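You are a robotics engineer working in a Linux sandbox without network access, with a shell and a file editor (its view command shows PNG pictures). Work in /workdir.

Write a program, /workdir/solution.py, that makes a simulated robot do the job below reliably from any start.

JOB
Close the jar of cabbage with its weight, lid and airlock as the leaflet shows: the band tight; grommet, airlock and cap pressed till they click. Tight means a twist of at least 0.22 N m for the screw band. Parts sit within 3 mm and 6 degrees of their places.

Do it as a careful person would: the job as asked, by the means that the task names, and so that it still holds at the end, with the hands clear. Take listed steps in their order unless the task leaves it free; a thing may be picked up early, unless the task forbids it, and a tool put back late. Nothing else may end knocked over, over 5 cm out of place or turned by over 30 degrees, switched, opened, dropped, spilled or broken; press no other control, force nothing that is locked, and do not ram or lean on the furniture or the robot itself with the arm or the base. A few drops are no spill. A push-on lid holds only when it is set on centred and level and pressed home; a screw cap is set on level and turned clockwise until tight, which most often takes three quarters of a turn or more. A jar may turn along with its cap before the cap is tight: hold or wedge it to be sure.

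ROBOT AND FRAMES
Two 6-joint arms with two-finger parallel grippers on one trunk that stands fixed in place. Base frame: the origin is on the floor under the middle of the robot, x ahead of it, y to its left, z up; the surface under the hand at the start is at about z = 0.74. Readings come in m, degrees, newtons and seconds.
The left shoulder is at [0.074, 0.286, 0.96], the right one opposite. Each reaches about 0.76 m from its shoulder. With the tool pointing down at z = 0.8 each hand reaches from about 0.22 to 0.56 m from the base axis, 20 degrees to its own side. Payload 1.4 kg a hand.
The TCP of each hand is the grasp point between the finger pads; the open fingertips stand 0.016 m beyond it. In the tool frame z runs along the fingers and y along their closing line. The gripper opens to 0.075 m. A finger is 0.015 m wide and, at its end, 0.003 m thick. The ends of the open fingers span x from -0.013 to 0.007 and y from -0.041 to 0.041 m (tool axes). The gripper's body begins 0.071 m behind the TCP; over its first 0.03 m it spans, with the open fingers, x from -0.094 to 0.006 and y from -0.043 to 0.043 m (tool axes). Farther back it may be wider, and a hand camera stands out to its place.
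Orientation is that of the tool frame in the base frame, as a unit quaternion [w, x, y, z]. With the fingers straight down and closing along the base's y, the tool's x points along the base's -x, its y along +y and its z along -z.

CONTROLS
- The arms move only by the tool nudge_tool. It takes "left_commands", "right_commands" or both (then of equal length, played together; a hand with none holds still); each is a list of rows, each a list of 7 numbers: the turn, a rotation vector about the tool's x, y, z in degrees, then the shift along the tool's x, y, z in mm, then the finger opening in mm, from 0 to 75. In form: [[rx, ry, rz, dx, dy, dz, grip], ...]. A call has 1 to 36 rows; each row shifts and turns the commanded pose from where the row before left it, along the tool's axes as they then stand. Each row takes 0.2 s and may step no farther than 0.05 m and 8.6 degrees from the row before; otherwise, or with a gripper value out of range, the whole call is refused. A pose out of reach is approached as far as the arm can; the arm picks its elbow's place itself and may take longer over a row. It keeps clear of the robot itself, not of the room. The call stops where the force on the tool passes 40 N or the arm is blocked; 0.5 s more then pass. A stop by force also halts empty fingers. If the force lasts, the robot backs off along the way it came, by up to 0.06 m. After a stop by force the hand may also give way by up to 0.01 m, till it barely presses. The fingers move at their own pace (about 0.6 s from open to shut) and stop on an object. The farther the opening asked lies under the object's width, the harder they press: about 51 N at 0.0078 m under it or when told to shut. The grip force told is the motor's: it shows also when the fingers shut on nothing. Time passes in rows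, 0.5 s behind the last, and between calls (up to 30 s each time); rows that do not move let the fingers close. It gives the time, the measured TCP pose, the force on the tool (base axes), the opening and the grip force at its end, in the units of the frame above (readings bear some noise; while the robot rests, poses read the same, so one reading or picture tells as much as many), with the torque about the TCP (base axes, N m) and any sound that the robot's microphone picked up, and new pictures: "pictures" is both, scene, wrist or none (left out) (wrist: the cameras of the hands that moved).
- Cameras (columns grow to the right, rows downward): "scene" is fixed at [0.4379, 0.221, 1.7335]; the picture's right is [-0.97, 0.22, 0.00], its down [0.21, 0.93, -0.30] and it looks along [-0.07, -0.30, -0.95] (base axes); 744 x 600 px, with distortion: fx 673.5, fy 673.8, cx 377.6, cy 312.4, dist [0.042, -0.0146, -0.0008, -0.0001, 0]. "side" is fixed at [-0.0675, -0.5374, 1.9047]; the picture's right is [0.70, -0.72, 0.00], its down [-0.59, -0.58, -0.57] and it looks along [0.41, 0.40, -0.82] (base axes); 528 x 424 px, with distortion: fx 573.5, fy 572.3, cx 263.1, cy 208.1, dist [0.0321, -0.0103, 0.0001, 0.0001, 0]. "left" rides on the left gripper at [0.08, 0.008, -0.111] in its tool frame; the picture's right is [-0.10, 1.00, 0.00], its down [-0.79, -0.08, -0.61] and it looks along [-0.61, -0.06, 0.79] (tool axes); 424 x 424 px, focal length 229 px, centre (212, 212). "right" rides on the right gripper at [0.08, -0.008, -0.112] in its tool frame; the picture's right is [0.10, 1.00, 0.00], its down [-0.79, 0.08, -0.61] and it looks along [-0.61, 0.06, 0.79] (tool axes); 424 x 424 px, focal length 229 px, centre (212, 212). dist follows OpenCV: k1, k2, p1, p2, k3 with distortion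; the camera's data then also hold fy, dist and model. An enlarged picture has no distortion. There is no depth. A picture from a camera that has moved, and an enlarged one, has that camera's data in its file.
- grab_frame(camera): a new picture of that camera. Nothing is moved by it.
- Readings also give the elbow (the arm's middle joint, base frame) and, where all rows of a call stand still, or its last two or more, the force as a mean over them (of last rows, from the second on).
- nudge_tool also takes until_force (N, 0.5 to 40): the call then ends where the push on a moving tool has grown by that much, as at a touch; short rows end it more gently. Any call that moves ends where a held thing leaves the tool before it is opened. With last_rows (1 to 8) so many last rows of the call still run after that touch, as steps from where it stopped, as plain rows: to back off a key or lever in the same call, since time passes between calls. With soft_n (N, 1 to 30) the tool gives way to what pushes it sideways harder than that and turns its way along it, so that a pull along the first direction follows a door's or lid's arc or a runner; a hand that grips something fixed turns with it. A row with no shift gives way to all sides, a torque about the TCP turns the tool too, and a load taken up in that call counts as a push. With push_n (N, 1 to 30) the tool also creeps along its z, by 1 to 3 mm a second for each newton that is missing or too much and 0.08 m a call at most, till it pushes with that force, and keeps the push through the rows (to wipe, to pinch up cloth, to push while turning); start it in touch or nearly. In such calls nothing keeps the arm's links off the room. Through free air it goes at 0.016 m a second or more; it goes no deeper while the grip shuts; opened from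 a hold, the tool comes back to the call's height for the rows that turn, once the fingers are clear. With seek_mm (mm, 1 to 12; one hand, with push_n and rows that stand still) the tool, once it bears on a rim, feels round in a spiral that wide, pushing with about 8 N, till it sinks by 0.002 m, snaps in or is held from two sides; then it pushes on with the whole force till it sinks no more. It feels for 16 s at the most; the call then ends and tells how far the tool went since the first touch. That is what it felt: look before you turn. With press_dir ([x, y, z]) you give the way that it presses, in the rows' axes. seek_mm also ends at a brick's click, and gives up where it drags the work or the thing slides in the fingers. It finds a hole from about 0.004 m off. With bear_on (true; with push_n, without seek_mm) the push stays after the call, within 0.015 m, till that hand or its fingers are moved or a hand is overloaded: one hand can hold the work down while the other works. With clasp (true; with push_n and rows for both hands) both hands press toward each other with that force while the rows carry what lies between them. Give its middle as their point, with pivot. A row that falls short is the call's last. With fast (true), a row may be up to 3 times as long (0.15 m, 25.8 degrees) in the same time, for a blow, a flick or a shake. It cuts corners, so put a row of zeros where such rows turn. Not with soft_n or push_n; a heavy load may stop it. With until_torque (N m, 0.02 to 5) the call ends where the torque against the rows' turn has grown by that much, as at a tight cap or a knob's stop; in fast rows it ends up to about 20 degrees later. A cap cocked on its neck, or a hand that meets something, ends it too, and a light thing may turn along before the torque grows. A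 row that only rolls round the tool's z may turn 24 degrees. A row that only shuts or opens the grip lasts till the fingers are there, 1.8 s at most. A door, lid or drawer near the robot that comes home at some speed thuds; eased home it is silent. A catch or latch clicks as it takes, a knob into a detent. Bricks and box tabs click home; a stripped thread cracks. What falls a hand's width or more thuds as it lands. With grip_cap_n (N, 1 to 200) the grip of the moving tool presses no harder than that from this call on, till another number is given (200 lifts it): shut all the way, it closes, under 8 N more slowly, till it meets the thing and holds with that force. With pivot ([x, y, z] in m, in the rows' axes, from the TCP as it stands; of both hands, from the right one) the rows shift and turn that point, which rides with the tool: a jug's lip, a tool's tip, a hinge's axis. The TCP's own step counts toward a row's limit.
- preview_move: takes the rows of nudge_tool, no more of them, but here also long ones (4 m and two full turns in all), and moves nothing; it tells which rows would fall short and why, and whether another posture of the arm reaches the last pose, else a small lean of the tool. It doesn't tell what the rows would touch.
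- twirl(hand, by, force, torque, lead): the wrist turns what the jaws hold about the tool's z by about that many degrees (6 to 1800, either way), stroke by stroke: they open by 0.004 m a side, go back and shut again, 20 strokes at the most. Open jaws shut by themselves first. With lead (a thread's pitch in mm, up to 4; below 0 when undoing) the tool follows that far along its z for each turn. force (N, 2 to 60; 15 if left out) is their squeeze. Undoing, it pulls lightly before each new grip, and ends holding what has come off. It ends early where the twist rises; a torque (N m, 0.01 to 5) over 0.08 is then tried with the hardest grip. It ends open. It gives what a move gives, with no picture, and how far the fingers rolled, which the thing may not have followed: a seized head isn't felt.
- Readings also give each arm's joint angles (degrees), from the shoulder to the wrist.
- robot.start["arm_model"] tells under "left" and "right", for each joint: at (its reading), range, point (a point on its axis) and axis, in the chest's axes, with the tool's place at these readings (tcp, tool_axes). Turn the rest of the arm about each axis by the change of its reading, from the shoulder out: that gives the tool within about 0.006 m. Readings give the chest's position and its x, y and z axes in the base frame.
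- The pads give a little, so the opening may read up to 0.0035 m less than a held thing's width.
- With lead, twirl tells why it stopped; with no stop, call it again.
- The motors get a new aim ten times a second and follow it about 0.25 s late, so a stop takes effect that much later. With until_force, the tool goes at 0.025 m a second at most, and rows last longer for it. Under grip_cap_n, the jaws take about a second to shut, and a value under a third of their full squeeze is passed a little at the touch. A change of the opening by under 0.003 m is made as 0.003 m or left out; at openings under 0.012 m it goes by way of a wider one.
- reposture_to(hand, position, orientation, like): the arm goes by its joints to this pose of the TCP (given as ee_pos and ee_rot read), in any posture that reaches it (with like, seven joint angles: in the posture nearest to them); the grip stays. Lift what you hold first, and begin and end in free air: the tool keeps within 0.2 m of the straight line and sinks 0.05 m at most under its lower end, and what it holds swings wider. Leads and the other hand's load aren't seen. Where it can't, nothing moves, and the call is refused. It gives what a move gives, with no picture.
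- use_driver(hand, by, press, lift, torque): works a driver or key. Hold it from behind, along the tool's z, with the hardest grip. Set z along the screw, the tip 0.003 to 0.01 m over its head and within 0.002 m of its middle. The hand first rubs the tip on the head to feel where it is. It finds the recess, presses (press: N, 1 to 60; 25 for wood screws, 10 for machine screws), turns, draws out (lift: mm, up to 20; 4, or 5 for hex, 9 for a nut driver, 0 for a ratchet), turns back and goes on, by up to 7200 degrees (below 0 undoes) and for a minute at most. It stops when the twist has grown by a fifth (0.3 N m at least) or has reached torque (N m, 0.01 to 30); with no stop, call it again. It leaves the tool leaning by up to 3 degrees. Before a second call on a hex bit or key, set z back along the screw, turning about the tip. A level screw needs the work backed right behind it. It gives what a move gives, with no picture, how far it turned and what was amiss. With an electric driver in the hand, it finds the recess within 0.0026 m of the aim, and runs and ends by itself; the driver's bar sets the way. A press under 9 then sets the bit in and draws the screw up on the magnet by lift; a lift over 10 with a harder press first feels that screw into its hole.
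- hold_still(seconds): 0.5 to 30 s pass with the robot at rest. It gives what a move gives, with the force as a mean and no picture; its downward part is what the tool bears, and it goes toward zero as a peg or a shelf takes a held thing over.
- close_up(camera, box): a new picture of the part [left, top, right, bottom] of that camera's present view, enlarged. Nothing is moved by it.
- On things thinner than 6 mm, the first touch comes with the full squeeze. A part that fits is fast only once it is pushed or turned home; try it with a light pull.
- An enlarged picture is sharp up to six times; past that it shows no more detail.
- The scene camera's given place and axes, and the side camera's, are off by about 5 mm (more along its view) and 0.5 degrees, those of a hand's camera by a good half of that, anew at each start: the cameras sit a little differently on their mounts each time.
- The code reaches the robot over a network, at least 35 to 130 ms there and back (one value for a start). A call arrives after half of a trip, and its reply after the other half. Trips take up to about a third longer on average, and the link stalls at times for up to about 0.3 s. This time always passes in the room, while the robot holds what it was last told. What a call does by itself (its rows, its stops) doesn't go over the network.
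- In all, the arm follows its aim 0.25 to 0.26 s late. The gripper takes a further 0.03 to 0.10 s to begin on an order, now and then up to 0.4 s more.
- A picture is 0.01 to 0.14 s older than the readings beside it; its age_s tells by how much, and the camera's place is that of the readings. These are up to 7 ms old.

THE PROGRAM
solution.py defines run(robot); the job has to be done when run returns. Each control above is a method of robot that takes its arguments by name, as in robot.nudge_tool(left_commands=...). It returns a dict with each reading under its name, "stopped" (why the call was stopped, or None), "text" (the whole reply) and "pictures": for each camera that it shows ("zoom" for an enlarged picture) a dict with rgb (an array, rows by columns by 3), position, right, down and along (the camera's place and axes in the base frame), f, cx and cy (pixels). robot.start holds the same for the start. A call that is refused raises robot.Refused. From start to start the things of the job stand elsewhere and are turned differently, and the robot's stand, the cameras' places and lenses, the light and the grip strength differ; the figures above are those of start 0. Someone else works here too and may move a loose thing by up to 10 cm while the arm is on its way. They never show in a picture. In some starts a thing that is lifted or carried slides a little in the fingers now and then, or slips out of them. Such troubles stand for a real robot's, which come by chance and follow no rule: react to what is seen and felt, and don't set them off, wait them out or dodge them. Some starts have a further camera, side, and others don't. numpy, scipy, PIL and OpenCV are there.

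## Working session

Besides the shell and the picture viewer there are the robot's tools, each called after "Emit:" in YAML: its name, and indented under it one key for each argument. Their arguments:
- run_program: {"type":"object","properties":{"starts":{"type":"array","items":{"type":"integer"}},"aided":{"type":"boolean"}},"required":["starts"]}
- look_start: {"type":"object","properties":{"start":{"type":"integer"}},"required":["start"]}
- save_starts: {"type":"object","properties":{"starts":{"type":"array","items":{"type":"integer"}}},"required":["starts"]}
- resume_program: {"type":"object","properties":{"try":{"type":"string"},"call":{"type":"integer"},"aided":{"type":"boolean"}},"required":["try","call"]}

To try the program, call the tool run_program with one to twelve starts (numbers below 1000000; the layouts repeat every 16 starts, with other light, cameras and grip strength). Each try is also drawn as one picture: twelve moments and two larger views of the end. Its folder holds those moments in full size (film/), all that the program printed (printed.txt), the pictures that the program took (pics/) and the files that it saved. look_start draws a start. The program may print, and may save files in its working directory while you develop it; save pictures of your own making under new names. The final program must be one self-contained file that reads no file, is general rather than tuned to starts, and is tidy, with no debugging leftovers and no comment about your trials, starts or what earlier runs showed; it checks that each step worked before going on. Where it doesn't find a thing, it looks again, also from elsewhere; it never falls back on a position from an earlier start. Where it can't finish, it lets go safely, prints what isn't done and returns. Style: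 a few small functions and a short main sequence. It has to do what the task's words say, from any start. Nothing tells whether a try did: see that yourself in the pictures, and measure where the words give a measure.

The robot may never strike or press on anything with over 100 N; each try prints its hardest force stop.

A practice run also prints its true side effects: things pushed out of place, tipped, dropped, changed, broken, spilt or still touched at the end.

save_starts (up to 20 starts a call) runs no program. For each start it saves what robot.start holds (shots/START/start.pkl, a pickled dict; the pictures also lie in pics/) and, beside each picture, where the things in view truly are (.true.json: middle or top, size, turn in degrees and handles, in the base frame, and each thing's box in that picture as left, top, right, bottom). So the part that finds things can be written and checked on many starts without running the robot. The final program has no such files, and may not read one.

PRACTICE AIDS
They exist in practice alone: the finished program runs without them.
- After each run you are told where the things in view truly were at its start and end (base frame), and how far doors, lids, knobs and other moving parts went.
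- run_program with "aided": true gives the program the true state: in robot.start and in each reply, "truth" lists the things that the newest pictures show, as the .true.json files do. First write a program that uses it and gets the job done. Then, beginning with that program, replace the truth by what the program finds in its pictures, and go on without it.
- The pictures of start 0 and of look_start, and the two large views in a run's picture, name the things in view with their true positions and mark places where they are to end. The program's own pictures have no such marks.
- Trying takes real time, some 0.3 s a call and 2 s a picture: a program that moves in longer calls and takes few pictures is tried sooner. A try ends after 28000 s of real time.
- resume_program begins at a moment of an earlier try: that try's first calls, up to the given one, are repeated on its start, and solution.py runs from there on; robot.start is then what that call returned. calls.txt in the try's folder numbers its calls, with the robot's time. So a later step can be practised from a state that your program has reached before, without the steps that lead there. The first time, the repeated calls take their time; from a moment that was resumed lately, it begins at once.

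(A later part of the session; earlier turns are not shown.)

```bash
cd /workdir; cat src/a_geom.py src/b_shapes.py src/c_view.py
```

```text
"""Closes a jar of cabbage with its weight, lid and airlock, in the leaflet's order."""
from collections import namedtuple

import cv2
import numpy as np
from scipy.optimize import least_squares
from scipy.spatial import cKDTree
from scipy.spatial.transform import Rotation

UP = np.array([0.0, 0.0, 1.0])
TABLE = 0.74
RAD = np.pi / 180
MM = 0.001


class Failed(Exception):
    """A step did not work."""


# ---------------------------------------------------------------- geometry

def norm(v):
    return np.linalg.norm(v, axis=-1)


def unit(v):
    v = np.asarray(v, float)
    return v / (norm(v)[..., None] + 1e-12)


def rot(v):
    v = np.array(v, float)
    return Rotation.from_rotvec(v.reshape(-1, 3)).as_matrix().reshape(v.shape + (3,))


def rotvec(R):
    return Rotation.from_matrix(R).as_rotvec()


def angle(a, b):
    return np.arccos(np.clip(np.sum(a * b, -1), -1, 1))


def frame(R=np.eye(3), p=np.zeros(3)):
    T = np.zeros(np.broadcast_shapes(np.shape(R)[:-2], np.shape(p)[:-1]) + (4, 4))
    T[..., :3, :3], T[..., :3, 3], T[..., 3, 3] = R, p, 1
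    return T


def carry(T, X):
    """The points X, given in the frame T, in the outer frame."""
    return X @ np.swapaxes(T[..., :3, :3], -1, -2) + (T[..., None, :3, 3] if np.ndim(X) > 1 else T[..., :3, 3])


def shifted(T, d):
    return frame(p=d) @ T


def turned(T, v, about):
    return frame(rot(v), about - rot(v) @ about) @ T


def between(A, B, t):
    t = np.asarray(t, float)[..., None]
    return frame(rot(t * rotvec(B[:3, :3] @ A[:3, :3].T)) @ A[:3, :3], A[:3, 3] + t * (B - A)[:3, 3])


def align(a, b):
    """The rotation vector that takes direction a to direction b."""
    return unit(np.cross(a, b)) * angle(a, b)[..., None]


def heading(az):
    return np.stack([np.cos(az), np.sin(az), 0 * az], -1)


def leaning(az, lean):
    """Tool axes with the fingers down, their tips swung by lean toward the heading az."""
    return rot(np.multiply.outer(az, UP)) @ rot(np.multiply.outer(lean, [0, -1, 0])) @ np.diag([-1.0, 1, -1])


# ---------------------------------------------------------------- arm kinematics

SIDES = {'left': 1, 'right': -1}
LIMITS = np.radians([[-140, 140], [-88, 118], [16, 175], [-88, 88], [-88, 88], [-118, 118]])
LINKS = np.array([[0, 0, 0], [0.02, 0, 0], [0, 0, 0.264], [0.245, 0, 0.06], [0.074, 0, 0], [0, 0, 0]])
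AXES = np.eye(3)[[2, 1, 1, 1, 2, 0]]
FLANGE = frame([[0, 0, 1], [0, 1, 0], [-1, 0, 0]], [0.1663, 0, -0.044])


def shoulder(side):
    return np.array([0.06, 0.3 * SIDES[side], 0.96])


def chain(side, q):
    """The frames of the six joints and of the tool."""
    q = q - np.array([0, 0, np.pi / 2, 0, 0, 0])
    frames = [frame(p=shoulder(side))]
    for j in range(6):
        frames.append(frames[-1] @ frame(rot(q[..., j, None] * AXES[j]), LINKS[j]))
    return frames[1:] + [frames[-1] @ FLANGE]


def fk(side, q):
    return chain(side, q)[-1]


def jacobian(side, q):
    *joints, tool = chain(side, q)
    axes = [F[:3, :3] @ a for F, a in zip(joints, AXES)]
    return np.array([np.r_[np.cross(a, (tool - F)[:3, 3]), a] for F, a in zip(joints, axes)]).T


def ik(side, T):
    x, z = T[..., :3, 0], T[..., :3, 2]
    wrist = T[..., :3, 3] - 0.044 * x - 0.1663 * z - shoulder(side)
    az = np.arctan2(wrist[..., 1], wrist[..., 0])
    out, left = heading(az), heading(az + np.pi / 2)
    xo, xl, zo, zl = [np.sum(u * v, -1) for u in (x, z) for v in (out, left)]
    pitch, yaw = np.arctan2(-z[..., 2], zo), np.arcsin(np.clip(zl, -1, 1))
    c, s = np.cos(pitch), np.sin(pitch)
    roll = np.arctan2(xl * np.cos(yaw) - (xo * c - x[..., 2] * s) * np.sin(yaw), -xo * s - x[..., 2] * c)
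    r, h = norm(wrist[..., :2]) - 0.02 - 0.074 * c, wrist[..., 2] + 0.074 * s
    upper, fore = 0.264, np.hypot(0.245, 0.06)
    bend = np.arccos(np.clip((r * r + h * h - upper ** 2 - fore ** 2) / (2 * upper * fore), -1, 1))
    lift = np.arctan2(r, h) - np.arctan2(fore * np.sin(bend), upper + fore * np.cos(bend))
    elbow = bend + np.arctan2(0.06, 0.245)
    return np.stack([az, lift, elbow, pitch - lift - elbow + np.pi / 2, yaw, roll], -1)


def leeway(q):
    """How far the joints are from their nearest limit."""
    return np.minimum(q - LIMITS[:, 0], LIMITS[:, 1] - q).min(-1)


def read_pose(reading, side):
    return frame(Rotation.from_quat(np.roll(reading[side + '_ee_rot'], -1)).as_matrix(), reading[side + '_ee_pos'])


# ---------------------------------------------------------------- shapes

def posed(centre, axis):
    return frame(rot(align(UP, unit(np.asarray(axis) + [1e-6, 0, 0]))), centre)


def tube_gap(P, radius, low, high, bore=-1.0):
    """Signed distance of points from a cylinder or tube about the z axis."""
    r, h = norm(P[..., :2]), np.abs(P[..., 2] - (low + high) / 2) - (high - low) / 2
    r = np.maximum(r - radius, bore - r)
    return np.hypot(np.maximum(r, 0), np.maximum(h, 0)) + np.minimum(np.maximum(r, h), 0)


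def box_gap(P, half):
    d = np.abs(P) - half
    return norm(np.maximum(d, 0)) + np.minimum(d.max(-1), 0)


def strokes(corners, step):
    """Points and tangents along a chain of straight lines."""
    X, tangents = [], []
    for a, b in zip(corners[:-1], corners[1:]):
        n = max(1, round(norm(b - a) / step))
        X.append(a + np.outer((np.arange(n) + 0.5) / n, b - a))
        tangents.append(np.tile(unit(b - a), (n, 1)))
    return np.concatenate(X), np.concatenate(tangents)


class Turned:
    """A solid of revolution about z, its origin at half height.

    profile: (radius, height, crispness of the circle there), anticlockwise, in mm.
    bulk: tubes (radius, from, to, bore) that enclose it. core: its opaque part, if it is see-through.
    """

    def __init__(self, profile, bulk, core=None):
        profile = np.array(profile, float)
        self.height = profile[:, 1].max() * MM
        self.bulk = np.array([(*tube, -1000)[:4] for tube in bulk]) * MM - [0, self.height / 2, self.height / 2, 0]
        self.corners, self.crisp = profile[:, :2] * MM - [0, self.height / 2], profile[:, 2]
        self.radius = self.corners[:, 0].max()
        self.size = np.hypot(self.radius, self.height / 2)
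        self.step = min(2 * MM, self.size / 14)
        self.sides = np.roll(self.corners, -1, 0) - self.corners
        self.normals = unit(self.sides[:, ::-1] * [1, -1])
        self.convex = np.sum(np.roll(self.normals, 1, 0) * self.sides, 1) < 0
        counts = (2 * np.pi * self.corners[:, 0] / self.step).astype(int) * (self.crisp >= 0)
        self.circle = np.repeat(np.arange(len(counts)), counts)
        self.phase = np.concatenate([(np.arange(n) + 0.5) / max(n, 1) for n in counts]) * 2 * np.pi
        self.clear = core is not None
        solid = np.zeros((int(self.height * 1e4) + 9, int(self.radius * 1e4) + 4), np.uint8)
        cv2.fillPoly(solid, [np.round(np.array(core or profile)[:, :2] * 10 + [0, 4]).astype(np.int32)], 1)
        self.solid = cv2.erode(solid, np.ones((3, 3), np.uint8)) > 0
        self.hull = np.array([k * r * heading(t) + h * UP for r, *ends, _ in self.bulk for h in ends
                              for k in (1, 0.75) for t in np.arange(16) * np.pi / 8])

    def gap(self, P):
        return np.min([tube_gap(P, *c) for c in self.bulk], 0)

    def contains(self, P):
        rows, columns = self.solid.shape
        return self.solid[np.clip(((P[..., 2] + self.height / 2) * 1e4 + 4.5).astype(int), 0, rows - 1),
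                          np.clip((norm(P[..., :2]) * 1e4 + 0.5).astype(int), 0, columns - 1)]

    def edges(self, eye):
        """The points, tangents and weights of the edges seen from eye."""
        k, az, far = self.circle, np.arctan2(eye[1], eye[0]), norm(eye[:2]) + 1e-9
        out = heading(self.phase + az)
        X = [out * self.corners[k, :1] + UP * self.corners[k, 1:]]
        sight = np.c_[np.sum((eye - X[0]) * out, 1), eye[2] - X[0][:, 2]]
        below, above = np.sum(self.normals[k - 1] * sight, 1), np.sum(self.normals[k] * sight, 1)
        crease = (below > 0) & (above > 0) | self.clear
        weights = [np.where((below * above < 0) & self.convex[k], 1, self.crisp[k] * crease)]
        tangents = [np.cross(UP, out)]
        for n, p, side, crisp in zip(self.normals, self.corners, self.sides, self.crisp):
            cos = (p[0] - n[1] * (eye[2] - p[1]) / n[0]) / far if n[0] > 0.2 and crisp >= 0 else 2
            count = round(norm(side) * far / norm(eye) / self.step)
            for sign in (1, -1) if abs(cos) < 1 and count else ():
                plane = np.array([heading(az + sign * np.arccos(cos)), UP])
                X.append((p + np.outer((np.arange(count) + 0.5) / count, side)) @ plane)
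                tangents.append(np.tile(unit(side) @ plane, (count, 1)))
                weights.append(np.ones(count))
        X, tangents, weights = map(np.concatenate, (X, tangents, weights))
        keep = np.flatnonzero(weights)
        reach = np.r_[0.3, 0.6, np.arange(1, 2000 * self.size, 500 * self.step)] * MM
        keep = keep[~self.contains(X[keep, None] + unit(eye - X[keep])[:, None] * reach[:, None]).any(1)]
        return X[keep], tangents[keep], weights[keep]


def hidden(X, eye, screens):
    """Which points lie behind one of the screens (shape, pose), seen from eye."""
    behind = np.zeros(len(X), bool)
    for screen, S in screens:
        P = carry(np.linalg.inv(S), X)
        sight = unit(carry(np.linalg.inv(S), eye) - P)
        reach = np.linspace(-1.5, 1.5, 60) * screen.size - np.sum(P * sight, 1)[:, None]
        behind |= screen.contains(P[:, None] + sight[:, None] * np.maximum(reach, MM)[..., None]).any(1)
    return behind


class Stack:
    """Things (shape, pose) that sit on one another, taken as one."""
    size, step = 0.04, 2 * MM

    def __init__(self, members):
        self.members = members

    def edges(self, eye):
        found = []
        for shape, T in self.members:
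            X, tangents, weights = shape.edges(carry(np.linalg.inv(T), eye))
            X = carry(T, X)
            seen = ~hidden(X, eye, [member for member in self.members if member[0] is not shape]) & (X[:, 2] > -0.08)
            found.append((X[seen], tangents[seen] @ T[:3, :3].T, weights[seen] * shape.step / self.step))
        return tuple(map(np.concatenate, zip(*found)))


class Board:
    """A square wooden board with rounded corners."""
    height = 18 * MM

    def __init__(self, width):
        self.half = np.array([width, width, self.height]) / 2
        self.size, self.step, corner = norm(self.half), 4 * MM, 9 * MM
        outline = [(width / 2 - corner) * 2 ** 0.5 * heading((k + 0.5) * np.pi / 2) + corner * heading((k + t) * np.pi / 2)
                   for k in range(4) for t in (0, 0.33, 0.67, 1)]
        self.outline, self.tangents = strokes(np.array(outline + outline[:1]), self.step)
        self.hull = self.outline + UP * self.height / 2

    def gap(self, P):
        return box_gap(P, self.half)

    def contains(self, P):
        return self.gap(P) < -MM

    def edges(self, eye):
        X, lift = self.outline, UP * self.height / 2
        near = np.sum((eye - X) * np.cross(self.tangents, UP), 1) > 0.04 * eye[2]
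        return (np.r_[X + lift, X[near] - lift], np.r_[self.tangents, self.tangents[near]],
                np.r_[np.ones(len(X)), np.full(near.sum(), 0.5)])


class Leaflet:
    """A sheet that leans back on a prop; its foot runs along y."""
    half = np.array([0.0965, 0.21, 0.1325])
    height, size, step = 2 * half[2], norm(half), 0.01
    hull = np.array([(x, y, z) for x, z in ((-1, -1), (0.39, 1), (1, -1)) for y in (-1, 1)]) * half

    def gap(self, P):
        return np.maximum(box_gap(P, self.half), (P - self.hull[0]) @ unit(np.cross(self.hull[2] - self.hull[0], [0, 1, 0])))

    def edges(self, eye):
        X, tangents = strokes(self.hull[[0, 1, 3, 2, 0]], self.step)
        return X, tangents, np.ones(len(X))


class Fingers:
    """The gripper's fingers in the tool frame, at a given opening."""
    size, step = 0.04, 1.5 * MM

    def __init__(self, opening):
        self.half = opening / 2

    def edges(self, eye):
        lines = [[(6.08, 0.3, 15.93), (6.08, 2.44, 15.93), (6.17, 7.52, -12.41), (6.47, 15.63, -32.31)],
                 [(-4.49, 0, 15.75), (-26.2, 0.46, -8.05)]]
        parts = [strokes((np.array(line) * MM + [0, self.half, 0]) * [1, s, 1], self.step)
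                 for line in lines for s in (1, -1)]
        X, tangents = map(np.concatenate, zip(*parts))
        return X, tangents, np.ones(len(X))

    @staticmethod
    def section(z):
        """How far back a finger reaches and how thick it is at z, all in mm."""
        return np.interp(z, [-56, -8, 16], [-105, -26, -4.5]), np.interp(z, [-56, -32, -12, 16], [25, 15.6, 7.5, 2.5])

    def contains(self, P, margin=0.7):
        x, y, z = P[..., 0] / MM, (np.abs(P[..., 1]) - self.half) / MM, P[..., 2] / MM
        back, thick = self.section(z)
        finger = (y > -margin) & (y < thick + margin) & (z < 16 + margin) & (x > back - margin)
        return (x < 6.2 + margin) & (z > -170) & (x > -106) & (finger | (z < -68) & (np.abs(P[..., 1]) < 0.045))


# ---------------------------------------------------------------- fitting shapes to pictures

def likeness(rgb, colours, tolerance):
    """How near each pixel is to a range of colours, 0 to 1."""
    def features(c):
        return np.log(np.float32(c) + 8) @ np.float32([[1, 0, 0], [-1, -1, 0.15], [0, 1, 0]])
    pixels, ends, least = features(rgb), features(colours), np.inf
    for a, b in zip(ends[:-1], ends[1:]):
        nearest = a + np.clip((pixels - a) @ (b - a) / np.sum((b - a) ** 2), 0, 1)[..., None] * (b - a)
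        least = np.minimum(least, norm(pixels - nearest) / (tolerance * (1 + 2.5 * norm(nearest[..., :2]))))
    return np.exp(-0.5 * least ** 2)


class View:
    """A picture without distortion, the camera's place, and the things that may hide others in it."""

    def __init__(self, picture, gains=1.0):
        self.R = rot(rotvec(np.c_[picture['right'], picture['down'], picture['along']]))
        self.eye, self.screens = np.array(picture['position']), []
        self.f, self.centre = picture['f'], np.array([picture['cx'], picture['cy']]) - 0.5
        self.rgb = cv2.GaussianBlur(picture['rgb'].astype(np.float32), (0, 0), 1.0) * np.float32(gains)
        self.extent, self.tint, self.maps = np.array(self.rgb.shape[1::-1]), np.ones_like(self.rgb[..., 0]), {}

    @property
    def camera(self):
        return frame(self.R, self.eye)

    @camera.setter
    def camera(self, T):
        self.R, self.eye = T[:3, :3], T[:3, 3]

    def favour(self, colours):
        """From now on edges count less where none of these colours is near."""
        self.maps, self.tint = {}, 0.4 + 0.6 * cv2.dilate(np.float32(likeness(self.rgb, colours, 0.07)), np.ones((9, 9)))
        return self

    def pixel(self, X):
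        d = (X - self.eye) @ self.R
        return self.centre + self.f * d[..., :2] / np.maximum(d[..., 2:], 1e-3)

    def scale(self, X):
        return self.f / np.maximum((X - self.eye) @ self.R[:, 2], 1e-3)

    def ray(self, u):
        u = (u - self.centre) / self.f
        return np.concatenate([u, np.ones_like(u[..., :1])], -1) @ self.R.T

    def at_height(self, u, z):
        ray = self.ray(u)
        return self.eye + ray * (z - self.eye[2]) / np.minimum(ray[..., 2:], -1e-3)

    def box(self, centre, radius):
        """The part of the picture that shows a ball, or None."""
        u, r = self.pixel(centre), radius * self.scale(centre) / (unit(centre - self.eye) @ self.R[:, 2])
        low, high = np.maximum(u - r, 0), np.minimum(u + r, self.extent)
        return [int(v) for v in (*low, *high)] if (high - low).min() > max(0.7 * r, 8) else None

    def outline(self, shape, T, screened=True):
        """A shape's edge points, their pixels, normals and weights, and the share that is in sight."""
        X, tangents, weights = shape.edges(carry(np.linalg.inv(T), self.eye))
        X, tangents = carry(T, X), tangents @ T[:3, :3].T
        u = self.pixel(X)
        normals = unit(self.pixel(X + 1e-4 * tangents) - u)[:, ::-1] * [-1, 1]
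        seen = (np.abs(u - self.extent / 2) < self.extent / 2 - 4).all(1) | (not screened)
        seen &= ~hidden(X, self.eye, self.screens if screened else ())
        return X[seen], u[seen], normals[seen], weights[seen], weights[seen].sum() / weights.sum()

    def crossings(self, u, normals, reach):
        """The four clearest edges along each normal: their offsets and strengths."""
        steps = np.arange(-reach, reach + 1)
        line = np.float32(u[:, None] + np.arange(-reach - 5, reach + 6)[:, None] * normals[:, None])
        across = np.float32(normals[:, None, ::-1] * [-2.5, 2.5])
        profile = sum(cv2.remap(self.rgb, line + k * across, None, cv2.INTER_LINEAR, borderMode=cv2.BORDER_REPLICATE)
                      for k in (-1, 0, 1)) / 3
        slope = norm(profile[:, 2:] - profile[:, :-2]) / 2
        before, here, after = slope[:, 3:-5], slope[:, 4:-4], slope[:, 5:-3]
        offsets = steps + np.clip(0.5 * (before - after) / np.minimum(before - 2 * here + after, -1e-9), -0.5, 0.5)
        relief = np.maximum(here - np.minimum(slope[:, :-8], slope[:, 8:]), 0) / (profile[:, 5:-5].mean(2) + 40)
        strengths = (here >= before) * (here > after) * relief ** 2 / (relief ** 2 + 0.014 ** 2)
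        best = np.argsort(-strengths, 1)[:, :4]
        return np.take_along_axis(offsets, best, 1), np.take_along_axis(strengths, best, 1)

    def directions(self, shrink):
        """Maps of how clearly an edge runs through each pixel, for twelve directions of its normal."""
        small = cv2.resize(np.log(self.rgb + 20), None, fx=shrink, fy=shrink, interpolation=cv2.INTER_AREA)
        gx, gy = cv2.Sobel(small, -1, 1, 0) / 8, cv2.Sobel(small, -1, 0, 1) / 8
        xx, yy, xy = (gx * gx).sum(2), (gy * gy).sum(2), (gx * gy).sum(2)
        maps = [((xx - yy) * np.cos(t) + 2 * xy * np.sin(t)) / (xx + yy + 0.035 ** 2) for t in np.arange(12) * np.pi / 6]
        return np.maximum(np.float32(maps), 0) ** 2 * cv2.resize(self.tint, xx.shape[::-1], interpolation=cv2.INTER_AREA)


def belief(shift, tilt, spin=1e-4, axis=UP):
    """The information matrix of a pose known to within these spreads (m, rad)."""
    H = np.diag(np.r_[np.ones(3) / np.square(shift), np.ones(3) / tilt ** 2])
    H[3:, 3:] += np.outer(axis, axis) * (1 / spin ** 2 - 1 / tilt ** 2)
    return H


def difference(A, B):
    return np.r_[(A - B)[:3, 3], rotvec(A[:3, :3] @ B[:3, :3].T)]


Match = namedtuple('Match', 'pose share evidence')


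def fit(views, shape, T, prior, slack=1.5 * MM):
    """Moves a shape on to the edges in the views, held toward T by the prior."""
    home = T
    for stage in (1, 0.55, 0.3, 0.15):
        terms, step = [], np.zeros(6)
        for view in views:
            X, u, normals, weights, _ = view.outline(shape, T)
            if len(X) >= 12:
                spread, d = max(stage * slack * view.scale(T[:3, 3]), 1.0), (X - view.eye) @ view.R
                offsets, strengths = view.crossings(u, normals, int(2.5 * spread) + 2)
                J = np.c_[normals, -np.sum(normals * d[:, :2], 1) / d[:, 2]] * view.f / d[:, 2:] @ view.R.T
                terms.append((np.c_[J, np.cross(X - T[:3, 3], J)] / spread, offsets / spread, strengths, weights))
        if not terms:
            break
        J, offsets, strengths, weights = map(np.concatenate, zip(*terms))
        for s in (1, 1, 0.85, 0.7, 0.7):
            match = strengths * np.exp(-0.5 * ((offsets - (J @ step)[:, None]) / s) ** 2)
            total = match.sum(1) + 1e-9
            weighted = J.T * weights * total / (total + 0.25) * np.minimum(1, 1.5 * strengths.max(1)) / (9 * s * s)
            step = np.linalg.solve(weighted @ J + prior, weighted @ ((match * offsets).sum(1) / total) + prior @ difference(home, T))
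        T = shifted(turned(T, step[3:], T[:3, 3]), step[:3])
    verdicts = np.array([judge(view, shape, T) for view in views])
    return Match(T, verdicts[:, 0].mean(), verdicts[:, 1].sum())


def judge(view, shape, T):
    """What share of a shape's edges the view shows, and by how much those outweigh the missing ones."""
    X, u, normals, weights, in_sight = view.outline(shape, T)
    if len(X) < 12:
        return 0.0, -1.0
    pitch = shape.step * view.scale(T[:3, 3])
    spread = max(0.13 * pitch, 1.0)
    offsets, strengths = view.crossings(u, normals, int(2.5 * spread) + 2)
    match = (strengths * np.exp(-0.5 * (offsets / spread) ** 2)).max(1)
    apart = u[:, None] - u
    crowd = np.exp(-0.5 * (np.sum(apart * normals, 2) / (1.5 * spread)) ** 2 - 0.5 * (norm(apart) / pitch) ** 2)
    weights = weights / crowd.sum(1)
    return match @ weights / weights.sum() * min(1, in_sight / 0.3), (match - 0.3) @ weights * shape.step / shape.size


def sweep(view, shape, poses, reach, grain=0.45):
    """Slides each pose across the picture to where its edges match best; gives them, the best first."""
    scale = view.scale(poses[0][:3, 3])
    shrink = round(min(1, 1 / (grain * shape.step * scale)), 2)
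    maps = view.maps[shrink] = view.maps[shrink] if shrink in view.maps else view.directions(shrink)
    r = int(reach * scale * shrink) + 1
    limit, maps = np.array(maps.shape[:0:-1]) + r, np.pad(maps, ((0, 0), (2 * r + 1,) * 2, (2 * r + 1,) * 2))
    found = []
    for T in poses:
        _, u, normals, weights, _ = view.outline(shape, T, screened=False)
        way = np.round(np.arctan2(normals[:, 1], normals[:, 0]) * 12 / np.pi).astype(int) % 12
        u = np.clip(np.round((u + 0.5) * shrink - 0.5), -r - 1, limit).astype(int) + r + 1
        score = np.zeros((2 * r + 1, 2 * r + 1), np.float32)
        for (x, y), k, w in zip(u.tolist(), way.tolist(), weights.tolist()):
            score += w * maps[k, y:y + 2 * r + 1, x:x + 2 * r + 1]
        offset = (np.array(np.unravel_index(score.argmax(), score.shape))[::-1] - r) / shrink
        found.append((score.max() / weights.sum(), shifted(T, view.R[:, :2] @ offset / view.scale(T[:3, 3]))))
    return [T for _, T in sorted(found, key=lambda entry: -entry[0])]
```

```bash
cd /workdir; cat src/d_parts.py src/e_room.py
```

```text
# ---------------------------------------------------------------- the things of the job

SHAPES = {
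    'jar': Turned([(0, 0, -1), (48, 0, 0), (48, 87, 0), (47, 95, 0), (43.8, 102.7, 0), (38.4, 109, 0), (32.4, 113.5, 0),
                   (26, 117.4, 0.8), (26, 162, 0.25), (22.3, 162, -1), (22.3, 137.7, -1), (21, 137.7, 0.6), (0, 137.7, 0)],
                  [(48, 0, 113), (28, 113, 158, 22.3), (26, 158, 162, 22.3)],
                  [(0, 0), (45, 0), (45, 90), (38, 106), (20.5, 117), (20.5, 137), (0, 137)]),
    'weight': Turned([(0, 0, 0), (18.6, 0, 0), (20.1, 0.6, 0), (21, 2, 0), (21, 9.3, 0), (20.1, 10.7, 0), (18.6, 11.2, 0),
                      (7, 11.2, 0.4), (7, 19.6, 0), (6.4, 20.8, 0), (5, 21.3, 0), (0, 21.3, 0)], [(21, 0, 11), (7, 11, 21)]),
    'ring': Turned([(19, 0, 0.7), (20.1, 0, 0.7), (21.5, 5, 0.3), (26, 5, 0.7), (26, 9, 0.7), (19, 9, 0.7)],
                   [(21.5, 0, 5, 19), (26, 5, 9, 19)]),
    'lid': Turned([(8, 0, 0.7), (17, 0, 0.7), (18, 5, 0.3), (26, 5, 0.7), (26, 6.9, 0.7), (12.5, 6.9, 0.5),
                   (12.5, 15.9, 0.7), (8, 15.9, 0.7)], [(18, 0, 5), (26, 5, 7), (12.5, 7, 16)]),
    'band': Turned([(27.9, 0, 0.7), (30, 0, 0.7), (30, 17, 0), (29.1, 21, 0.7), (21.1, 21, 0.7), (21.1, 18, 0.7),
                    (27.5, 18, 0.1)], [(30, 0, 21)]),
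    'grommet': Turned([(4.7, 0, 0.7), (6.25, 0, 0.7), (7.1, 2.9, 0), (7.1, 8, 0.3), (10.55, 8, 0.7), (10.55, 17, 0.7),
                       (5.85, 17, 0.7)], [(7, 0, 8), (10.5, 8, 17)]),
    'body': Turned([(0, 0, 0), (3.1, 0, 0.3), (4.4, 1.8, 0), (4.4, 14, 0.3), (12, 14, 0.6), (17, 20, 0.7), (17, 74, 0.5),
                    (14.2, 74, 0.5), (14.2, 20, -1), (3.9, 20, 0), (3.9, 53.4, 0), (2.8, 56, 0.8), (0, 56, 0)],
                   [(4.5, 0, 14), (14, 14, 17), (17, 17, 74)],
                   [(0, 0), (3.1, 0), (4.4, 1.8), (4.4, 14), (12, 14), (17, 20), (3.9, 20), (3.9, 53.4), (2.8, 56), (0, 56)]),
    'bell': Turned([(9, 0, 0.7), (11, 0, 0.7), (11, 30, 0), (10.85, 31.7, 0.3), (9.6, 32, 0), (0, 32, 0), (0, 30, 0),
                    (9, 30, 0)], [(11, 0, 32)]),
    'cap': Turned([(18.4, 0, 0.7), (20.5, 0, 0.7), (20.5, 11, 0), (20.3, 12.1, 0.7), (0, 12.1, 0), (0, 9, 0),
                   (17.5, 9, 0.2)], [(20.5, 0, 12)]),
    'lid board': Board(0.18), 'airlock board': Board(0.14), 'leaflet': Leaflet()}

PARTS = ['weight', 'ring', 'lid', 'band', 'grommet', 'body', 'bell', 'cap']
BOARDS = ['lid board', 'airlock board']
RESTS = {'weight': [0, 143, 180], 'ring': [0, 180], 'lid': [0, 180], 'band': [0, 90, 180], 'grommet': [0, 63, 90, 180],
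         'body': [0, 90, 180], 'bell': [0, 90, 180], 'cap': [0, 90, 180]}  # tilts at which they lie on the flat
WOOD = np.array([210, 183, 143])
COLOURS = {  # from shade to glare, in a light in which the boards look like WOOD
    'jar': [(70, 35, 52), (135, 70, 105), (200, 150, 178)],
    'weight': [(150, 135, 105), (205, 190, 155), (223, 207, 176), (232, 224, 208)],
    'ring': [(150, 65, 22), (205, 105, 45), (227, 143, 83), (228, 175, 135)],
    'lid': [(70, 68, 66), (140, 136, 130), (231, 226, 216), (250, 250, 250)],
    'band': [(80, 60, 18), (128, 98, 29), (200, 165, 70), (233, 221, 177)],
    'grommet': [(20, 18, 17), (45, 42, 40), (100, 94, 88)],
    'body': [(120, 128, 128), (166, 176, 173), (235, 235, 232)],
    'bell': [(35, 65, 100), (81, 131, 174), (125, 167, 192), (174, 195, 210)],
    'cap': [(130, 25, 20), (196, 59, 42), (225, 129, 119), (230, 175, 168)],
    'leaflet': [(150, 148, 142), (235, 231, 222)],
    **dict.fromkeys(BOARDS, [(70, 52, 32), (150, 125, 90), WOOD, (226, 206, 175)])}


# ---------------------------------------------------------------- what stands where

class Room(dict):
    """The known poses of the things, by name."""

    def gap(self, P):
        """How far points are from the table, the things on it and the robot's stand."""
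        gap = np.minimum(P[..., 2] - TABLE, box_gap(P - [0, 0, 0.6], np.array([0.14, 0.45, 0.31])))
        for name, T in self.items():
            near = norm(P - T[:3, 3]) < SHAPES[name].size + 0.07
            gap[near] = np.minimum(gap[near], SHAPES[name].gap(carry(np.linalg.inv(T), P[near])))
        return gap

    def without(self, name):
        return Room({other: T for other, T in self.items() if other != name})

    def ground(self):
        return Room({name: self[name] for name in BOARDS if name in self})

    def stacked(self):
        """The names of the jar and of the parts on it."""
        return [name for name, T in self.items() if name == 'jar' or name in PARTS and T[2, 3] > TABLE + 0.12
                and norm((T - self['jar'])[:2, 3]) < 0.03]

    def stack(self):
        """The jar with the parts on it as one shape, and its pose, which is at the top one's middle."""
        names = self.stacked()
        top = frame(p=np.r_[self['jar'][:2, 3], max(TABLE + 0.15, *(self[name][2, 3] for name in names))])
        return Stack([(SHAPES[name], np.linalg.inv(top) @ self[name]) for name in names]), top

    def props(self, name, T):
        """How many other things a part touches, the table counted in."""
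        P = carry(T, SHAPES[name].hull)
        gaps = [SHAPES[other].gap(carry(np.linalg.inv(S), P)) for other, S in self.items() if other != name]
        return sum(gap.min() < 4 * MM for gap in gaps + [P[:, 2] - TABLE])

    def rested(self, name, T, eye):
        """The pose, moved along the line of sight till the thing lies on the table or on a board."""
        shape, down = SHAPES[name], unit(T[:3, 3] - eye)
        if name not in PARTS:
            return shifted(T, down * (TABLE + shape.height / 2 - T[2, 3]) / down[2])
        hull = shape.hull
        if name in ('grommet', 'body') and T[2, 2] > 0.98 and self.ground().gap(T[None, :3, 3] * [1, 1, 0] + UP * (TABLE + 0.009)) < 0:
            hull = hull[norm(hull[:, :2]) > shape.bulk[0, 0] + MM]
        steps = np.arange(-0.05, 0.05, 0.5 * MM)[:, None] * down
        free = self.ground().gap(carry(T, hull) + steps[:, None]).min(1) > -0.6 * MM
        return shifted(T, steps[max(np.argmin(np.r_[free, False]) - 2, 0)])


def silhouette(view, X):
    mask = np.zeros(view.rgb.shape[:2], np.uint8)
    return cv2.fillConvexPoly(mask, cv2.convexHull(np.clip(view.pixel(X), -9999, 9999).astype(np.int32)), 1) > 0


def balance(view, room):
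    """The gains that make the boards in view look like WOOD."""
    tops = [silhouette(view, carry(room[b], SHAPES[b].hull)) for b in BOARDS if b in room]
    pixels = view.rgb[np.any(tops, 0) & (likeness(view.rgb, COLOURS[BOARDS[0]], 0.08) > 0.3)] if tops else []
    return WOOD / np.median(pixels, 0) if len(pixels) > 300 else np.ones(3)


def plain(view, region, tolerance):
    """How near each pixel is to the commonest colour of a region, in light or shade."""
    return likeness(view.rgb, np.median(view.rgb[region], 0) * np.array([[0.3], [1.1]]), tolerance)


def spots(view, room, name):
    """Points on the table where the colour of a thing stands out, the likeliest first."""
    shape, far = SHAPES[name], 0.9 if name == 'leaflet' else 0.78
    area = silhouette(view, np.array([[x, y, TABLE] for x in (0.15, far) for y in (-0.6, 0.6)]))
    if not area.any():
        return
    background = plain(view, area, 0.04)
    _, labels, sizes, _ = cv2.connectedComponentsWithStats(cv2.erode(np.uint8(background > 0.4), np.ones((3, 3))))
    large = np.isin(labels, 1 + np.flatnonzero(sizes[1:, 4] > 0.2 * sizes[1:, 4].max(initial=0)))
    if large.any():
        area &= cv2.fillConvexPoly(np.zeros(area.shape, np.uint8), cv2.convexHull(cv2.findNonZero(np.uint8(large))), 1) > 0
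    for other, T in room.items():
        covered = silhouette(view, carry(T, SHAPES[other].hull * 1.08))
        if other in BOARDS and name not in BOARDS and covered.any():
            background = np.maximum(background, plain(view, covered, 0.025) * cv2.dilate(np.uint8(covered), np.ones((7, 7))))
        elif other != name:
            area &= ~covered
    width = (0.04 if name == 'jar' else shape.size) * view.scale(np.array([0.45, 0, TABLE]))
    score = area * likeness(view.rgb, COLOURS[name], 0.045 if name in PARTS else 0.07) * (1 - background)
    score = cv2.GaussianBlur(np.float32(score), (0, 0), 0.45 * width)
    while score.max() > 0.06:
        u = np.unravel_index(score.argmax(), score.shape)[::-1]
        yield view.at_height(np.array(u, float), TABLE + (0.018 if name in PARTS else shape.height / 2))
        cv2.circle(score, tuple(map(int, u)), int(1.5 * width), 0, -1)


def attitudes(name):
    """The orientations in which a thing may be found."""
    if name not in PARTS:
        return rot(np.outer({'jar': [0], 'leaflet': np.arange(-60, 61, 2)}.get(name, np.arange(0, 90, 2)), UP) * RAD)
    tilts = np.linspace(0, np.pi, 2 * int(np.clip(SHAPES[name].size / 0.0035, 5, 10)) + 1)
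    axes = [np.sin(t) * heading(az) + np.cos(t) * UP for t in tilts
            for az in np.linspace(0, 2 * np.pi, 1 + int(2 * len(tilts) * np.sin(t)), endpoint=False)]
    return posed(np.zeros(3), np.array(axes))[:, :3, :3]


def polish(view, room, name, T):
    """Fits a part that rests on the table to a view from afar, and marks down poses in which it would hardly stay."""
    shape = SHAPES[name]
    if abs(T[2, 2]) < 0.999:
        T = fit([view], shape, T, belief(0.006, 0.2, axis=T[:3, 2]), slack=2 * MM).pose
    axis, sway, tilt = T[:3, 2], 0.1, angle(T[:3, 2], UP) / RAD
    rest = min(RESTS[name], key=lambda r: abs(r - tilt))
    if abs(rest - tilt) < 13:
        axis, sway = unit(axis * [1, 1, 0]) * np.sin(rest * RAD) + UP * np.cos(rest * RAD), 0.02 if rest % 180 else 0.005
    T = sweep(view, shape, [room.rested(name, posed(T[:3, 3], axis), view.eye)], 2 * MM, 0.2)[0]
    match = fit([view], shape, T, belief([0.01, 0.01, 0.001], sway, axis=axis), slack=0.8 * MM)
    if sway < 0.1:
        odds = 0.9 if rest > 90 else 1.0
    else:
        odds = 0.8 if room.props(name, match.pose) > 1 else 0.4
    return match._replace(evidence=match.evidence - (1 - odds) * abs(match.evidence))


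def recognise(view, room, name, spot):
    """The pose of a thing near a spot that suits the view best."""
    shape = SHAPES[name]
    if name == 'leaflet':
        view.rgb = cv2.morphologyEx(view.rgb, cv2.MORPH_CLOSE, np.ones((9, 9)))
    if name not in ('body', 'jar'):
        view.favour(COLOURS[name])
    poses = sweep(view, shape, frame(attitudes(name), spot), min(0.9 * shape.size, 0.15))
    tried = [T for T in poses if abs(T[2, 2]) > 0.999 and name in PARTS]
    for T in poses[:80]:
        if len(tried) < (14 if name in PARTS else 4) and all(norm(difference(T, S) * np.repeat([250, 3], 3)) > 1 for S in tried):
            tried.append(T)
    if name in PARTS:
        matches = [polish(view, room, name, T) for T in tried]
    else:
        prior = belief([0.02, 0.02, 0.015 if name in BOARDS else 1e-3], 1e-4, 1e-4 if name == 'jar' else 0.1)
        matches = [fit([view], shape, room.rested(name, T, view.eye), prior, slack=shape.step) for T in tried]
    return max(matches, key=lambda match: match.evidence)


class Camera:
    """A fixed camera, with what is known of the error in its place and of its colour cast."""

    def __init__(self, robot, name):
        self.robot, self.name, self.wide = robot, name, View(robot.start['pictures'][name])
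        self.told, self.shift, self.gains = self.wide.camera, np.zeros(3), np.ones(3)

    def place(self, told=None):
        return shifted(self.told, self.shift)

    def screens(self):
        return []

    def look(self, centre=None, radius=None):
        """A picture of a ball of space, or of all that the camera sees."""
        self.wide.camera = self.place()
        box = [0, 0, *self.wide.extent.tolist()] if centre is None else self.wide.box(centre, radius)
        if box is None:
            raise Failed(f'the place is out of the {self.name} camera\'s sight')
        view = View(self.robot.close_up(camera=self.name, box=box)['pictures']['zoom'], self.gains)
        view.camera = self.place(view.camera)
        view.screens = self.screens()
        return view

    def look_at(self, room, name, margin=8 * MM):
        """A picture of one thing (of the jar, its upper end), with the others as screens."""
        centre, radius = room[name][:3, 3], SHAPES[name].size + margin
        if name == 'jar':
            centre, radius = centre + 0.045 * UP, 0.055 + margin
        view = self.look(centre, radius)
        view.screens += [(SHAPES[other], T) for other, T in room.items() if other not in (name, 'leaflet')
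                         and norm(np.cross(T[:3, 3] - centre, unit(view.eye - centre))) < radius + SHAPES[other].size]
        return view
```

```bash
cd /workdir; cat src/f_arm.py src/g_plan.py
```

```text
# ---------------------------------------------------------------- moving an arm

STIFFNESS = np.array([80, 80, 80, 10, 10, 10.0])  # N m per radian


def hand_balls(opening):
    """Balls (x, y, z, radius) in the tool frame that enclose the gripper and its camera, with a margin."""
    balls = []
    for z in (16, 12, 8, 3, -3, -10, -19, -30, -42, -56):
        back, thick = Fingers.section(z)
        balls += [(x, s * (opening / 2 / MM + y), z, (16 - z) / 16) for s in (1, -1) for y in (0, thick)
                  for x in np.linspace(back, 6, 3 + int(-back / 14))]
    balls += [(x, y, -86, 22) for x in (-82, -57, -32, -7) for y in (-32, 0, 32)]
    balls += [(-44, 0, -120, 42), (-44, 0, -160, 42), (20, 0, -128, 16), (55, 0, -125, 16), (92, 0, -122, 26)]
    return np.array(balls) * MM


class Arm(Camera):
    """One arm with its camera: where it is told to be, where it truly is, and what it holds."""

    def __init__(self, robot, side):
        super().__init__(robot, side)
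        self.side, self.other = side, None
        self.note(robot.start)
        self.aim, self.meant, self.grip, self.load = self.joints, self.joints, self.width, None
        self.offsets, self.lead, self.sightings = np.zeros(6), np.zeros(6), []
        self.mount = self.told_mount = np.linalg.inv(fk(side, self.joints)) @ self.told

    def note(self, reply):
        self.reply, self.width = reply, reply[self.side + '_width']
        self.joints = ik(self.side, read_pose(reply, self.side))

    def pose(self, q=None):
        """The true pose of the tool when the joints read q."""
        return shifted(fk(self.side, (self.joints if q is None else q) + self.offsets), self.shift)

    @property
    def goal(self):
        """Where the command means the tool to be."""
        return self.pose(self.meant)

    def solve(self, T):
        return ik(self.side, shifted(T, -self.shift)) - self.offsets

    def balls(self, q, opening, load=None):
        """Centres and radii of balls that enclose the arm, the hand and a load (name, pose in the tool frame)."""
        *joints, tool = chain(self.side, q + self.offsets)
        hand = hand_balls(opening)
        if load:
            hand = np.r_[hand, np.c_[carry(load[1], SHAPES[load[0]].hull[::2]), 0 * SHAPES[load[0]].hull[::2, 0]]]
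        elbow, wrist, knuckle = (F[..., None, :3, 3] for F in joints[2:5])
        links = [elbow + np.linspace(0, 1, 5)[:, None] * (wrist - elbow), knuckle]
        return np.concatenate([carry(tool, hand[:, :3]), *links], -2) + self.shift, np.r_[hand[:, 3], [0.05] * 6]

    def clearance(self, room, q, opening, load=None, mind_other=True):
        """The least gap between the arm in the postures q and all around it."""
        centres, radii = self.balls(q, opening, load)
        gaps = room.gap(centres) - radii
        if mind_other:
            theirs, their_radii = self.other.balls(self.other.joints, self.other.grip)
            distance, nearest = cKDTree(theirs).query(centres, distance_upper_bound=0.16)
            gaps = np.minimum(gaps, distance - np.r_[their_radii, 0][nearest] - radii - 0.025)
        return gaps.min(-1)

    def play(self, path, pace=30 * MM, **options):
        """Runs the command through these postures, pace a row at most. Tells whether it got to the end."""
        aims = [self.aim]
        for q in path:
            poses = fk(self.side, np.linspace(aims[-1], q, 9))
            step = 8 * np.abs([difference(A, B) for A, B in zip(poses, poses[1:])]).max(0)
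            aims += list(np.linspace(aims[-1], q, 2 + int(max(norm(step[:3]) / pace, norm(step[3:]) / min(0.12, 6 * pace))))[1:])
        poses = fk(self.side, np.array(aims))
        steps = np.linalg.inv(poses[:-1]) @ poses[1:]
        rows = np.c_[rotvec(steps[:, :3, :3]) / RAD, steps[:, :3, 3] / MM, np.full(len(steps), np.clip(self.grip / MM, 0, 75))]
        for first in range(0, len(rows), 36):
            self.note(self.robot.nudge_tool(**{self.side + '_commands': rows[first:first + 36].tolist()}, **options))
            if self.reply['stopped'] or 'now the measured one' in self.reply['text']:
                self.aim, self.meant, self.lead = self.joints, self.joints, np.zeros(6)
                return False
        self.aim, self.meant = aims[-1], aims[-1] - self.lead
        return True

    def move(self, path, pace=30 * MM, **options):
        if not self.play(path, pace, **options):
            raise Failed(f'the {self.side} arm was stopped on its way')

    def glide(self, T, pace=8 * MM, **options):
        """Moves the tool straight to T."""
        path = self.solve(between(self.goal, T, np.linspace(0, 1, 2 + int(norm(difference(T, self.goal)[:3]) / pace))[1:]))
        self.move(np.clip(path + self.lead, *(LIMITS + [RAD, -RAD]).T), 1.5 * pace, **options)

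    def settle(self, T, tolerance=0.8 * MM, tries=10):
        """Brings the tool to T through free air, against the joints' friction and sag."""
        self.glide(T)
        for _ in range(tries):
            if norm(difference(T, self.pose()) * [1, 1, 0.7, 0.03, 0.03, 0.03]) < tolerance:
                break
            self.correct(difference(T, self.pose()))
            self.glide(T)

    def correct(self, error):
        """Lets the command lead the goal by this much more, sparing the shoulder, which sticks the most."""
        J, weights = jacobian(self.side, self.joints), np.repeat([1, 0.01], 3)
        step = np.linalg.solve(J.T * weights @ J + np.diag([0, 0.01, 0, 0, 0, 0]) + 1e-5 * np.eye(6), J.T * weights @ error)
        self.lead = np.clip(self.lead + step, -3 * RAD, 3 * RAD)

    def set_grip(self, opening, force=None):
        self.grip = opening
        self.move([self.aim], **({'grip_cap_n': force} if force else {}))

    def detours(self, q):
        """The posture q, postures above and behind it, and a tucked one."""
        T = self.pose(q)
        ways = self.solve(np.array([shifted(T, up * UP - back * T[:3, 2]) for up, back in
                                    ((0.05, 0), (0.11, 0), (0, 0.06), (0.07, 0.06), (0.18, 0.04), (0.25, 0.1))]))
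        return [q, *ways[leeway(ways) > 2 * RAD], np.r_[q[0], np.radians([-15, 85, 70, 0, 0])]]

    def travel(self, room, goal):
        """Goes to a posture by the shortest way that keeps clear of everything."""
        known = {}

        def gap(a, b):
            key = a.tobytes() + b.tobytes()
            if key not in known:
                postures = np.linspace(a, b, 2 + int(np.abs(b - a).max() / (2 * RAD)))
                known[key] = self.clearance(room, postures, self.grip, self.load).min()
            return known[key]

        wanted = min(0.015, 0.9 * gap(self.joints, self.joints), 0.9 * gap(goal, goal)) - 0.1 * MM
        ways = [[self.joints, a, b, goal] for a in self.detours(self.joints) for b in self.detours(goal)]
        for way in sorted(ways, key=lambda way: norm(np.diff(way, axis=0) * [2, 2, 2, 1, 1, 0.5]).sum()):
            if all(gap(a, b) > wanted - 0.15 * abs(wanted) for a, b in zip(way, way[1:])):
                self.lead = np.zeros(6)
                return self.move(np.repeat(way[1:], 2, 0)[:-1])
        raise Failed(f'the {self.side} arm has no clear way')

    def park(self, room):
        rest = np.radians([80 * SIDES[self.side], -15, 95, 70, 0, 0])
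        if np.abs(self.joints - rest).max() > 3 * RAD:
            self.travel(room, rest)

    def vantages(self, room, point, dips, distances):
        """Postures from which the hand's camera sees a point, and its lines of sight."""
        az, dip, distance = (v.ravel() for v in np.meshgrid(np.arange(-120, 121, 10) * RAD, np.radians(dips), distances))
        sights = heading(az) * np.cos(dip)[:, None] - UP * np.sin(dip)[:, None]
        R = leaning(az, 68 * RAD - dip)
        q = self.solve(frame(R, point - distance[:, None] * sights - R @ self.mount[:3, 3]))
        good = np.flatnonzero(leeway(q) > 5 * RAD)
        good = good[self.clearance(room, q[good], self.grip) > 0.02] if len(good) else good
        return q[good], sights[good]

    def place(self, told=None):
        if told is not None:
            self.joints = ik(self.side, told @ np.linalg.inv(self.told_mount))
        return self.pose() @ self.mount

    def screens(self):
        return [(Fingers(arm.width), arm.pose()) for arm in (self, self.other)]

    def find_fingers(self):
        """Corrects the camera's place on the hand by the outline of the fingers."""
        self.set_grip(0.04)
        view = self.look(self.pose()[:3, 3], 0.04)
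        T, fingers, view.screens = self.pose(), Fingers(self.width), []
        tried = sweep(view, fingers, [shifted(T, view.R[:, 2] * d * MM) for d in (-6, -3, 0, 3, 6)], 0.01)
        match = max((fit([view], fingers, S, belief(0.005, 1e-4)) for S in tried), key=lambda m: m.evidence)
        if match.share > 0.4:
            self.mount = shifted(self.mount, (T - match.pose)[:3, 3] @ T[:3, :3])

    def find_itself(self, room):
        """Corrects the arm's pose by the boards that its camera sees. Tells whether it saw one."""
        view, count = self.look(), len(self.sightings)
        view.favour(COLOURS[BOARDS[0]])
        doubt = 0.07 if not count else 0.03 if count < 3 else 0.012
        for name, T in room.ground().items():
            if view.outline(SHAPES[name], T)[-1] > 0.6:
                turns = [turned(T, UP * a * doubt, T[:3, 3]) for a in np.linspace(-2, 2, 9)]
                tried = sweep(view, SHAPES[name], [shifted(S, view.R[:, 2] * d * doubt) for S in turns for d in (-0.3, 0, 0.3)], doubt)
                match = max((fit([view], SHAPES[name], S, belief(0.03, 0.1, 0.1), slack=4 * MM) for S in tried[:3]), key=lambda m: m.evidence)
                match = fit([view], SHAPES[name], match.pose, belief(0.03, 0.1, 0.1))
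                if match.share > 0.55:
                    self.sightings.append((self.joints, np.linalg.inv(self.pose()) @ match.pose, T))
        if len(self.sightings) > count:
            self.calibrate()
            view.camera = self.place()
            self.gains = self.gains * balance(view, room)
        return len(self.sightings) > count

    def calibrate(self):
        """Fits joint offsets and a shift to the sightings, those from postures like the present one counting most."""
        q, seen, true = map(np.array, zip(*self.sightings))
        spread = np.outer(0.4 + norm(q - self.joints), [2 * MM, 2 * MM, 1.2 * MM, 0.004, 0.004, 0.008])

        def misfit(x):
            T = shifted(fk(self.side, q + x[:6]), x[6:]) @ seen
            errors = np.c_[(T - true)[:, :3, 3], rotvec(T[:, :3, :3] @ np.swapaxes(true[:, :3, :3], 1, 2))]
            return np.r_[(errors / spread).ravel(), x / np.r_[np.radians([1.5, 1.5, 1.5, 5, 5, 5]), [0.02] * 3]]

        x = least_squares(misfit, np.r_[self.offsets, self.shift], loss='soft_l1').x
        self.offsets, self.shift = x[:6], x[6:]


# ---------------------------------------------------------------- choosing a grasp

Hold = namedtuple('Hold', 'height offset width force')  # where the pads meet a part (mm) and how hard (N)
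HOLDS = {'weight': Hold(18, 0, 14, 25), 'ring': Hold(7, 22.5, 7, 15), 'lid': Hold(13, 0, 25, 25),
         'band': Hold(14, 0, 60, 25), 'grommet': Hold(14, 0, 20.6, 15), 'body': Hold(64, 0, 34, 15),
         'bell': Hold(28, 0, 22, 10), 'cap': Hold(8, 0, 41, 15)}

# what a part sits on; the heights of its foot above that one's foot (mm): at the first touch, when let go, and when home
Seat = namedtuple('Seat', 'base touch release home')
SEATS = {'weight': Seat('jar', 162, 141, 137.7), 'ring': Seat('jar', 162, 160, 157), 'lid': Seat('ring', 9, 4, 4),
         'band': Seat('jar', 168, 154, 150), 'grommet': Seat('lid', 16, 12, 8), 'body': Seat('grommet', 16.7, 10, 2.7),
         'bell': Seat('body', 74, 52, 26), 'cap': Seat('body', 74, 70, 64)}

Move = namedtuple('Move', 'arm pick put place')  # tool poses in the part's frame, and where the part goes (None: its seat)


def seat_pose(room, name, height):
    """The pose of a part whose foot stands this many mm above the foot of its base."""
    base = SEATS[name].base
    mouth = carry(room[base], UP * SHAPES[base].height / 2)
    return frame(p=mouth + UP * (height * MM - SHAPES[base].height + SHAPES[name].height / 2))


def spread(name):
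    """The opening with which the fingers go round a part."""
    return min(HOLDS[name].width + (10 if name in ('weight', 'ring') else 14), 75) * MM


def grasps(name):
    """Tool poses in a part's frame, by way of holding it and by spin about its axis, and the merit of each way."""
    hold = HOLDS[name]
    lean, depth, offset = (v.ravel() for v in np.meshgrid(np.arange(-140, 141, 5) * RAD, np.array([2.5, 4, 6, 8.5, 12]) * MM,
                                                          np.unique([hold.offset, -hold.offset]) * MM))
    R = leaning(0 * lean, lean)
    tcp = UP * (hold.height * MM - SHAPES[name].height / 2) + R[:, :, 1] * offset[:, None] + R[:, :, 2] * (depth[:, None] - 16 * MM)
    spins = frame(rot(np.outer(np.arange(0, 360, 12) * RAD, UP)))
    return spins @ frame(R, tcp)[:, None], 0.4 * np.log(depth / MM) - 0.8 * np.abs(lean - 15 * RAD)


def rate(arm, room, name, T):
    """How well each grasp serves to take a part at T or to leave it there; -inf where it can't."""
    poses = T @ grasps(name)[0]
    stops = [arm.solve(shifted(poses, up * UP - back * poses[..., :3, 2])) for up, back in ((0, 0), (0, 0.025), (0, 0.06), (0.04, 0))]
    free = leeway(np.array(stops)).min(0)
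    gap = np.where((free > 2 * RAD) & (poses[..., 2, 2] < 0.2), 3 * MM, -1.0)
    around, rest = Room(room, **{name: T}), room.without(name)
    for q, things, opening in [(stops[0], Room(), spread(name)), *[(q, around, spread(name)) for q in stops[:3]],
                               *[(q, rest, HOLDS[name].width * MM) for q in stops[::3]]]:
        alive = gap > 0.5 * MM
        if alive.any():
            gap[alive] = np.minimum(gap[alive], arm.clearance(things, q[alive], opening, mind_other=False))
    wrist = 0.5 * stops[0][..., 4] ** 2 + 0.15 * stops[0][..., 5] ** 2
    return np.where(gap > 0.5 * MM, 0.3 * gap / MM + 3 * np.minimum(free, 0.15) - wrist, -np.inf)


def plan(arms, room, name):
    """The best way to take a part to its seat."""
    G, merit = grasps(name)
    here, there = ([rate(arm, room, name, T) for arm in arms] for T in (room[name], seat_pose(room, name, SEATS[name].release)))
    value = np.max(here, 2) + np.max(there, 2) + merit
    a, w = np.unravel_index(value.argmax(), value.shape)
    if value[a, w] == -np.inf:
        raise Failed(f'no way to grasp the {name}')
    return Move(arms[a], G[w, here[a][w].argmax()], G[w, there[a][w].argmax()], None)
```

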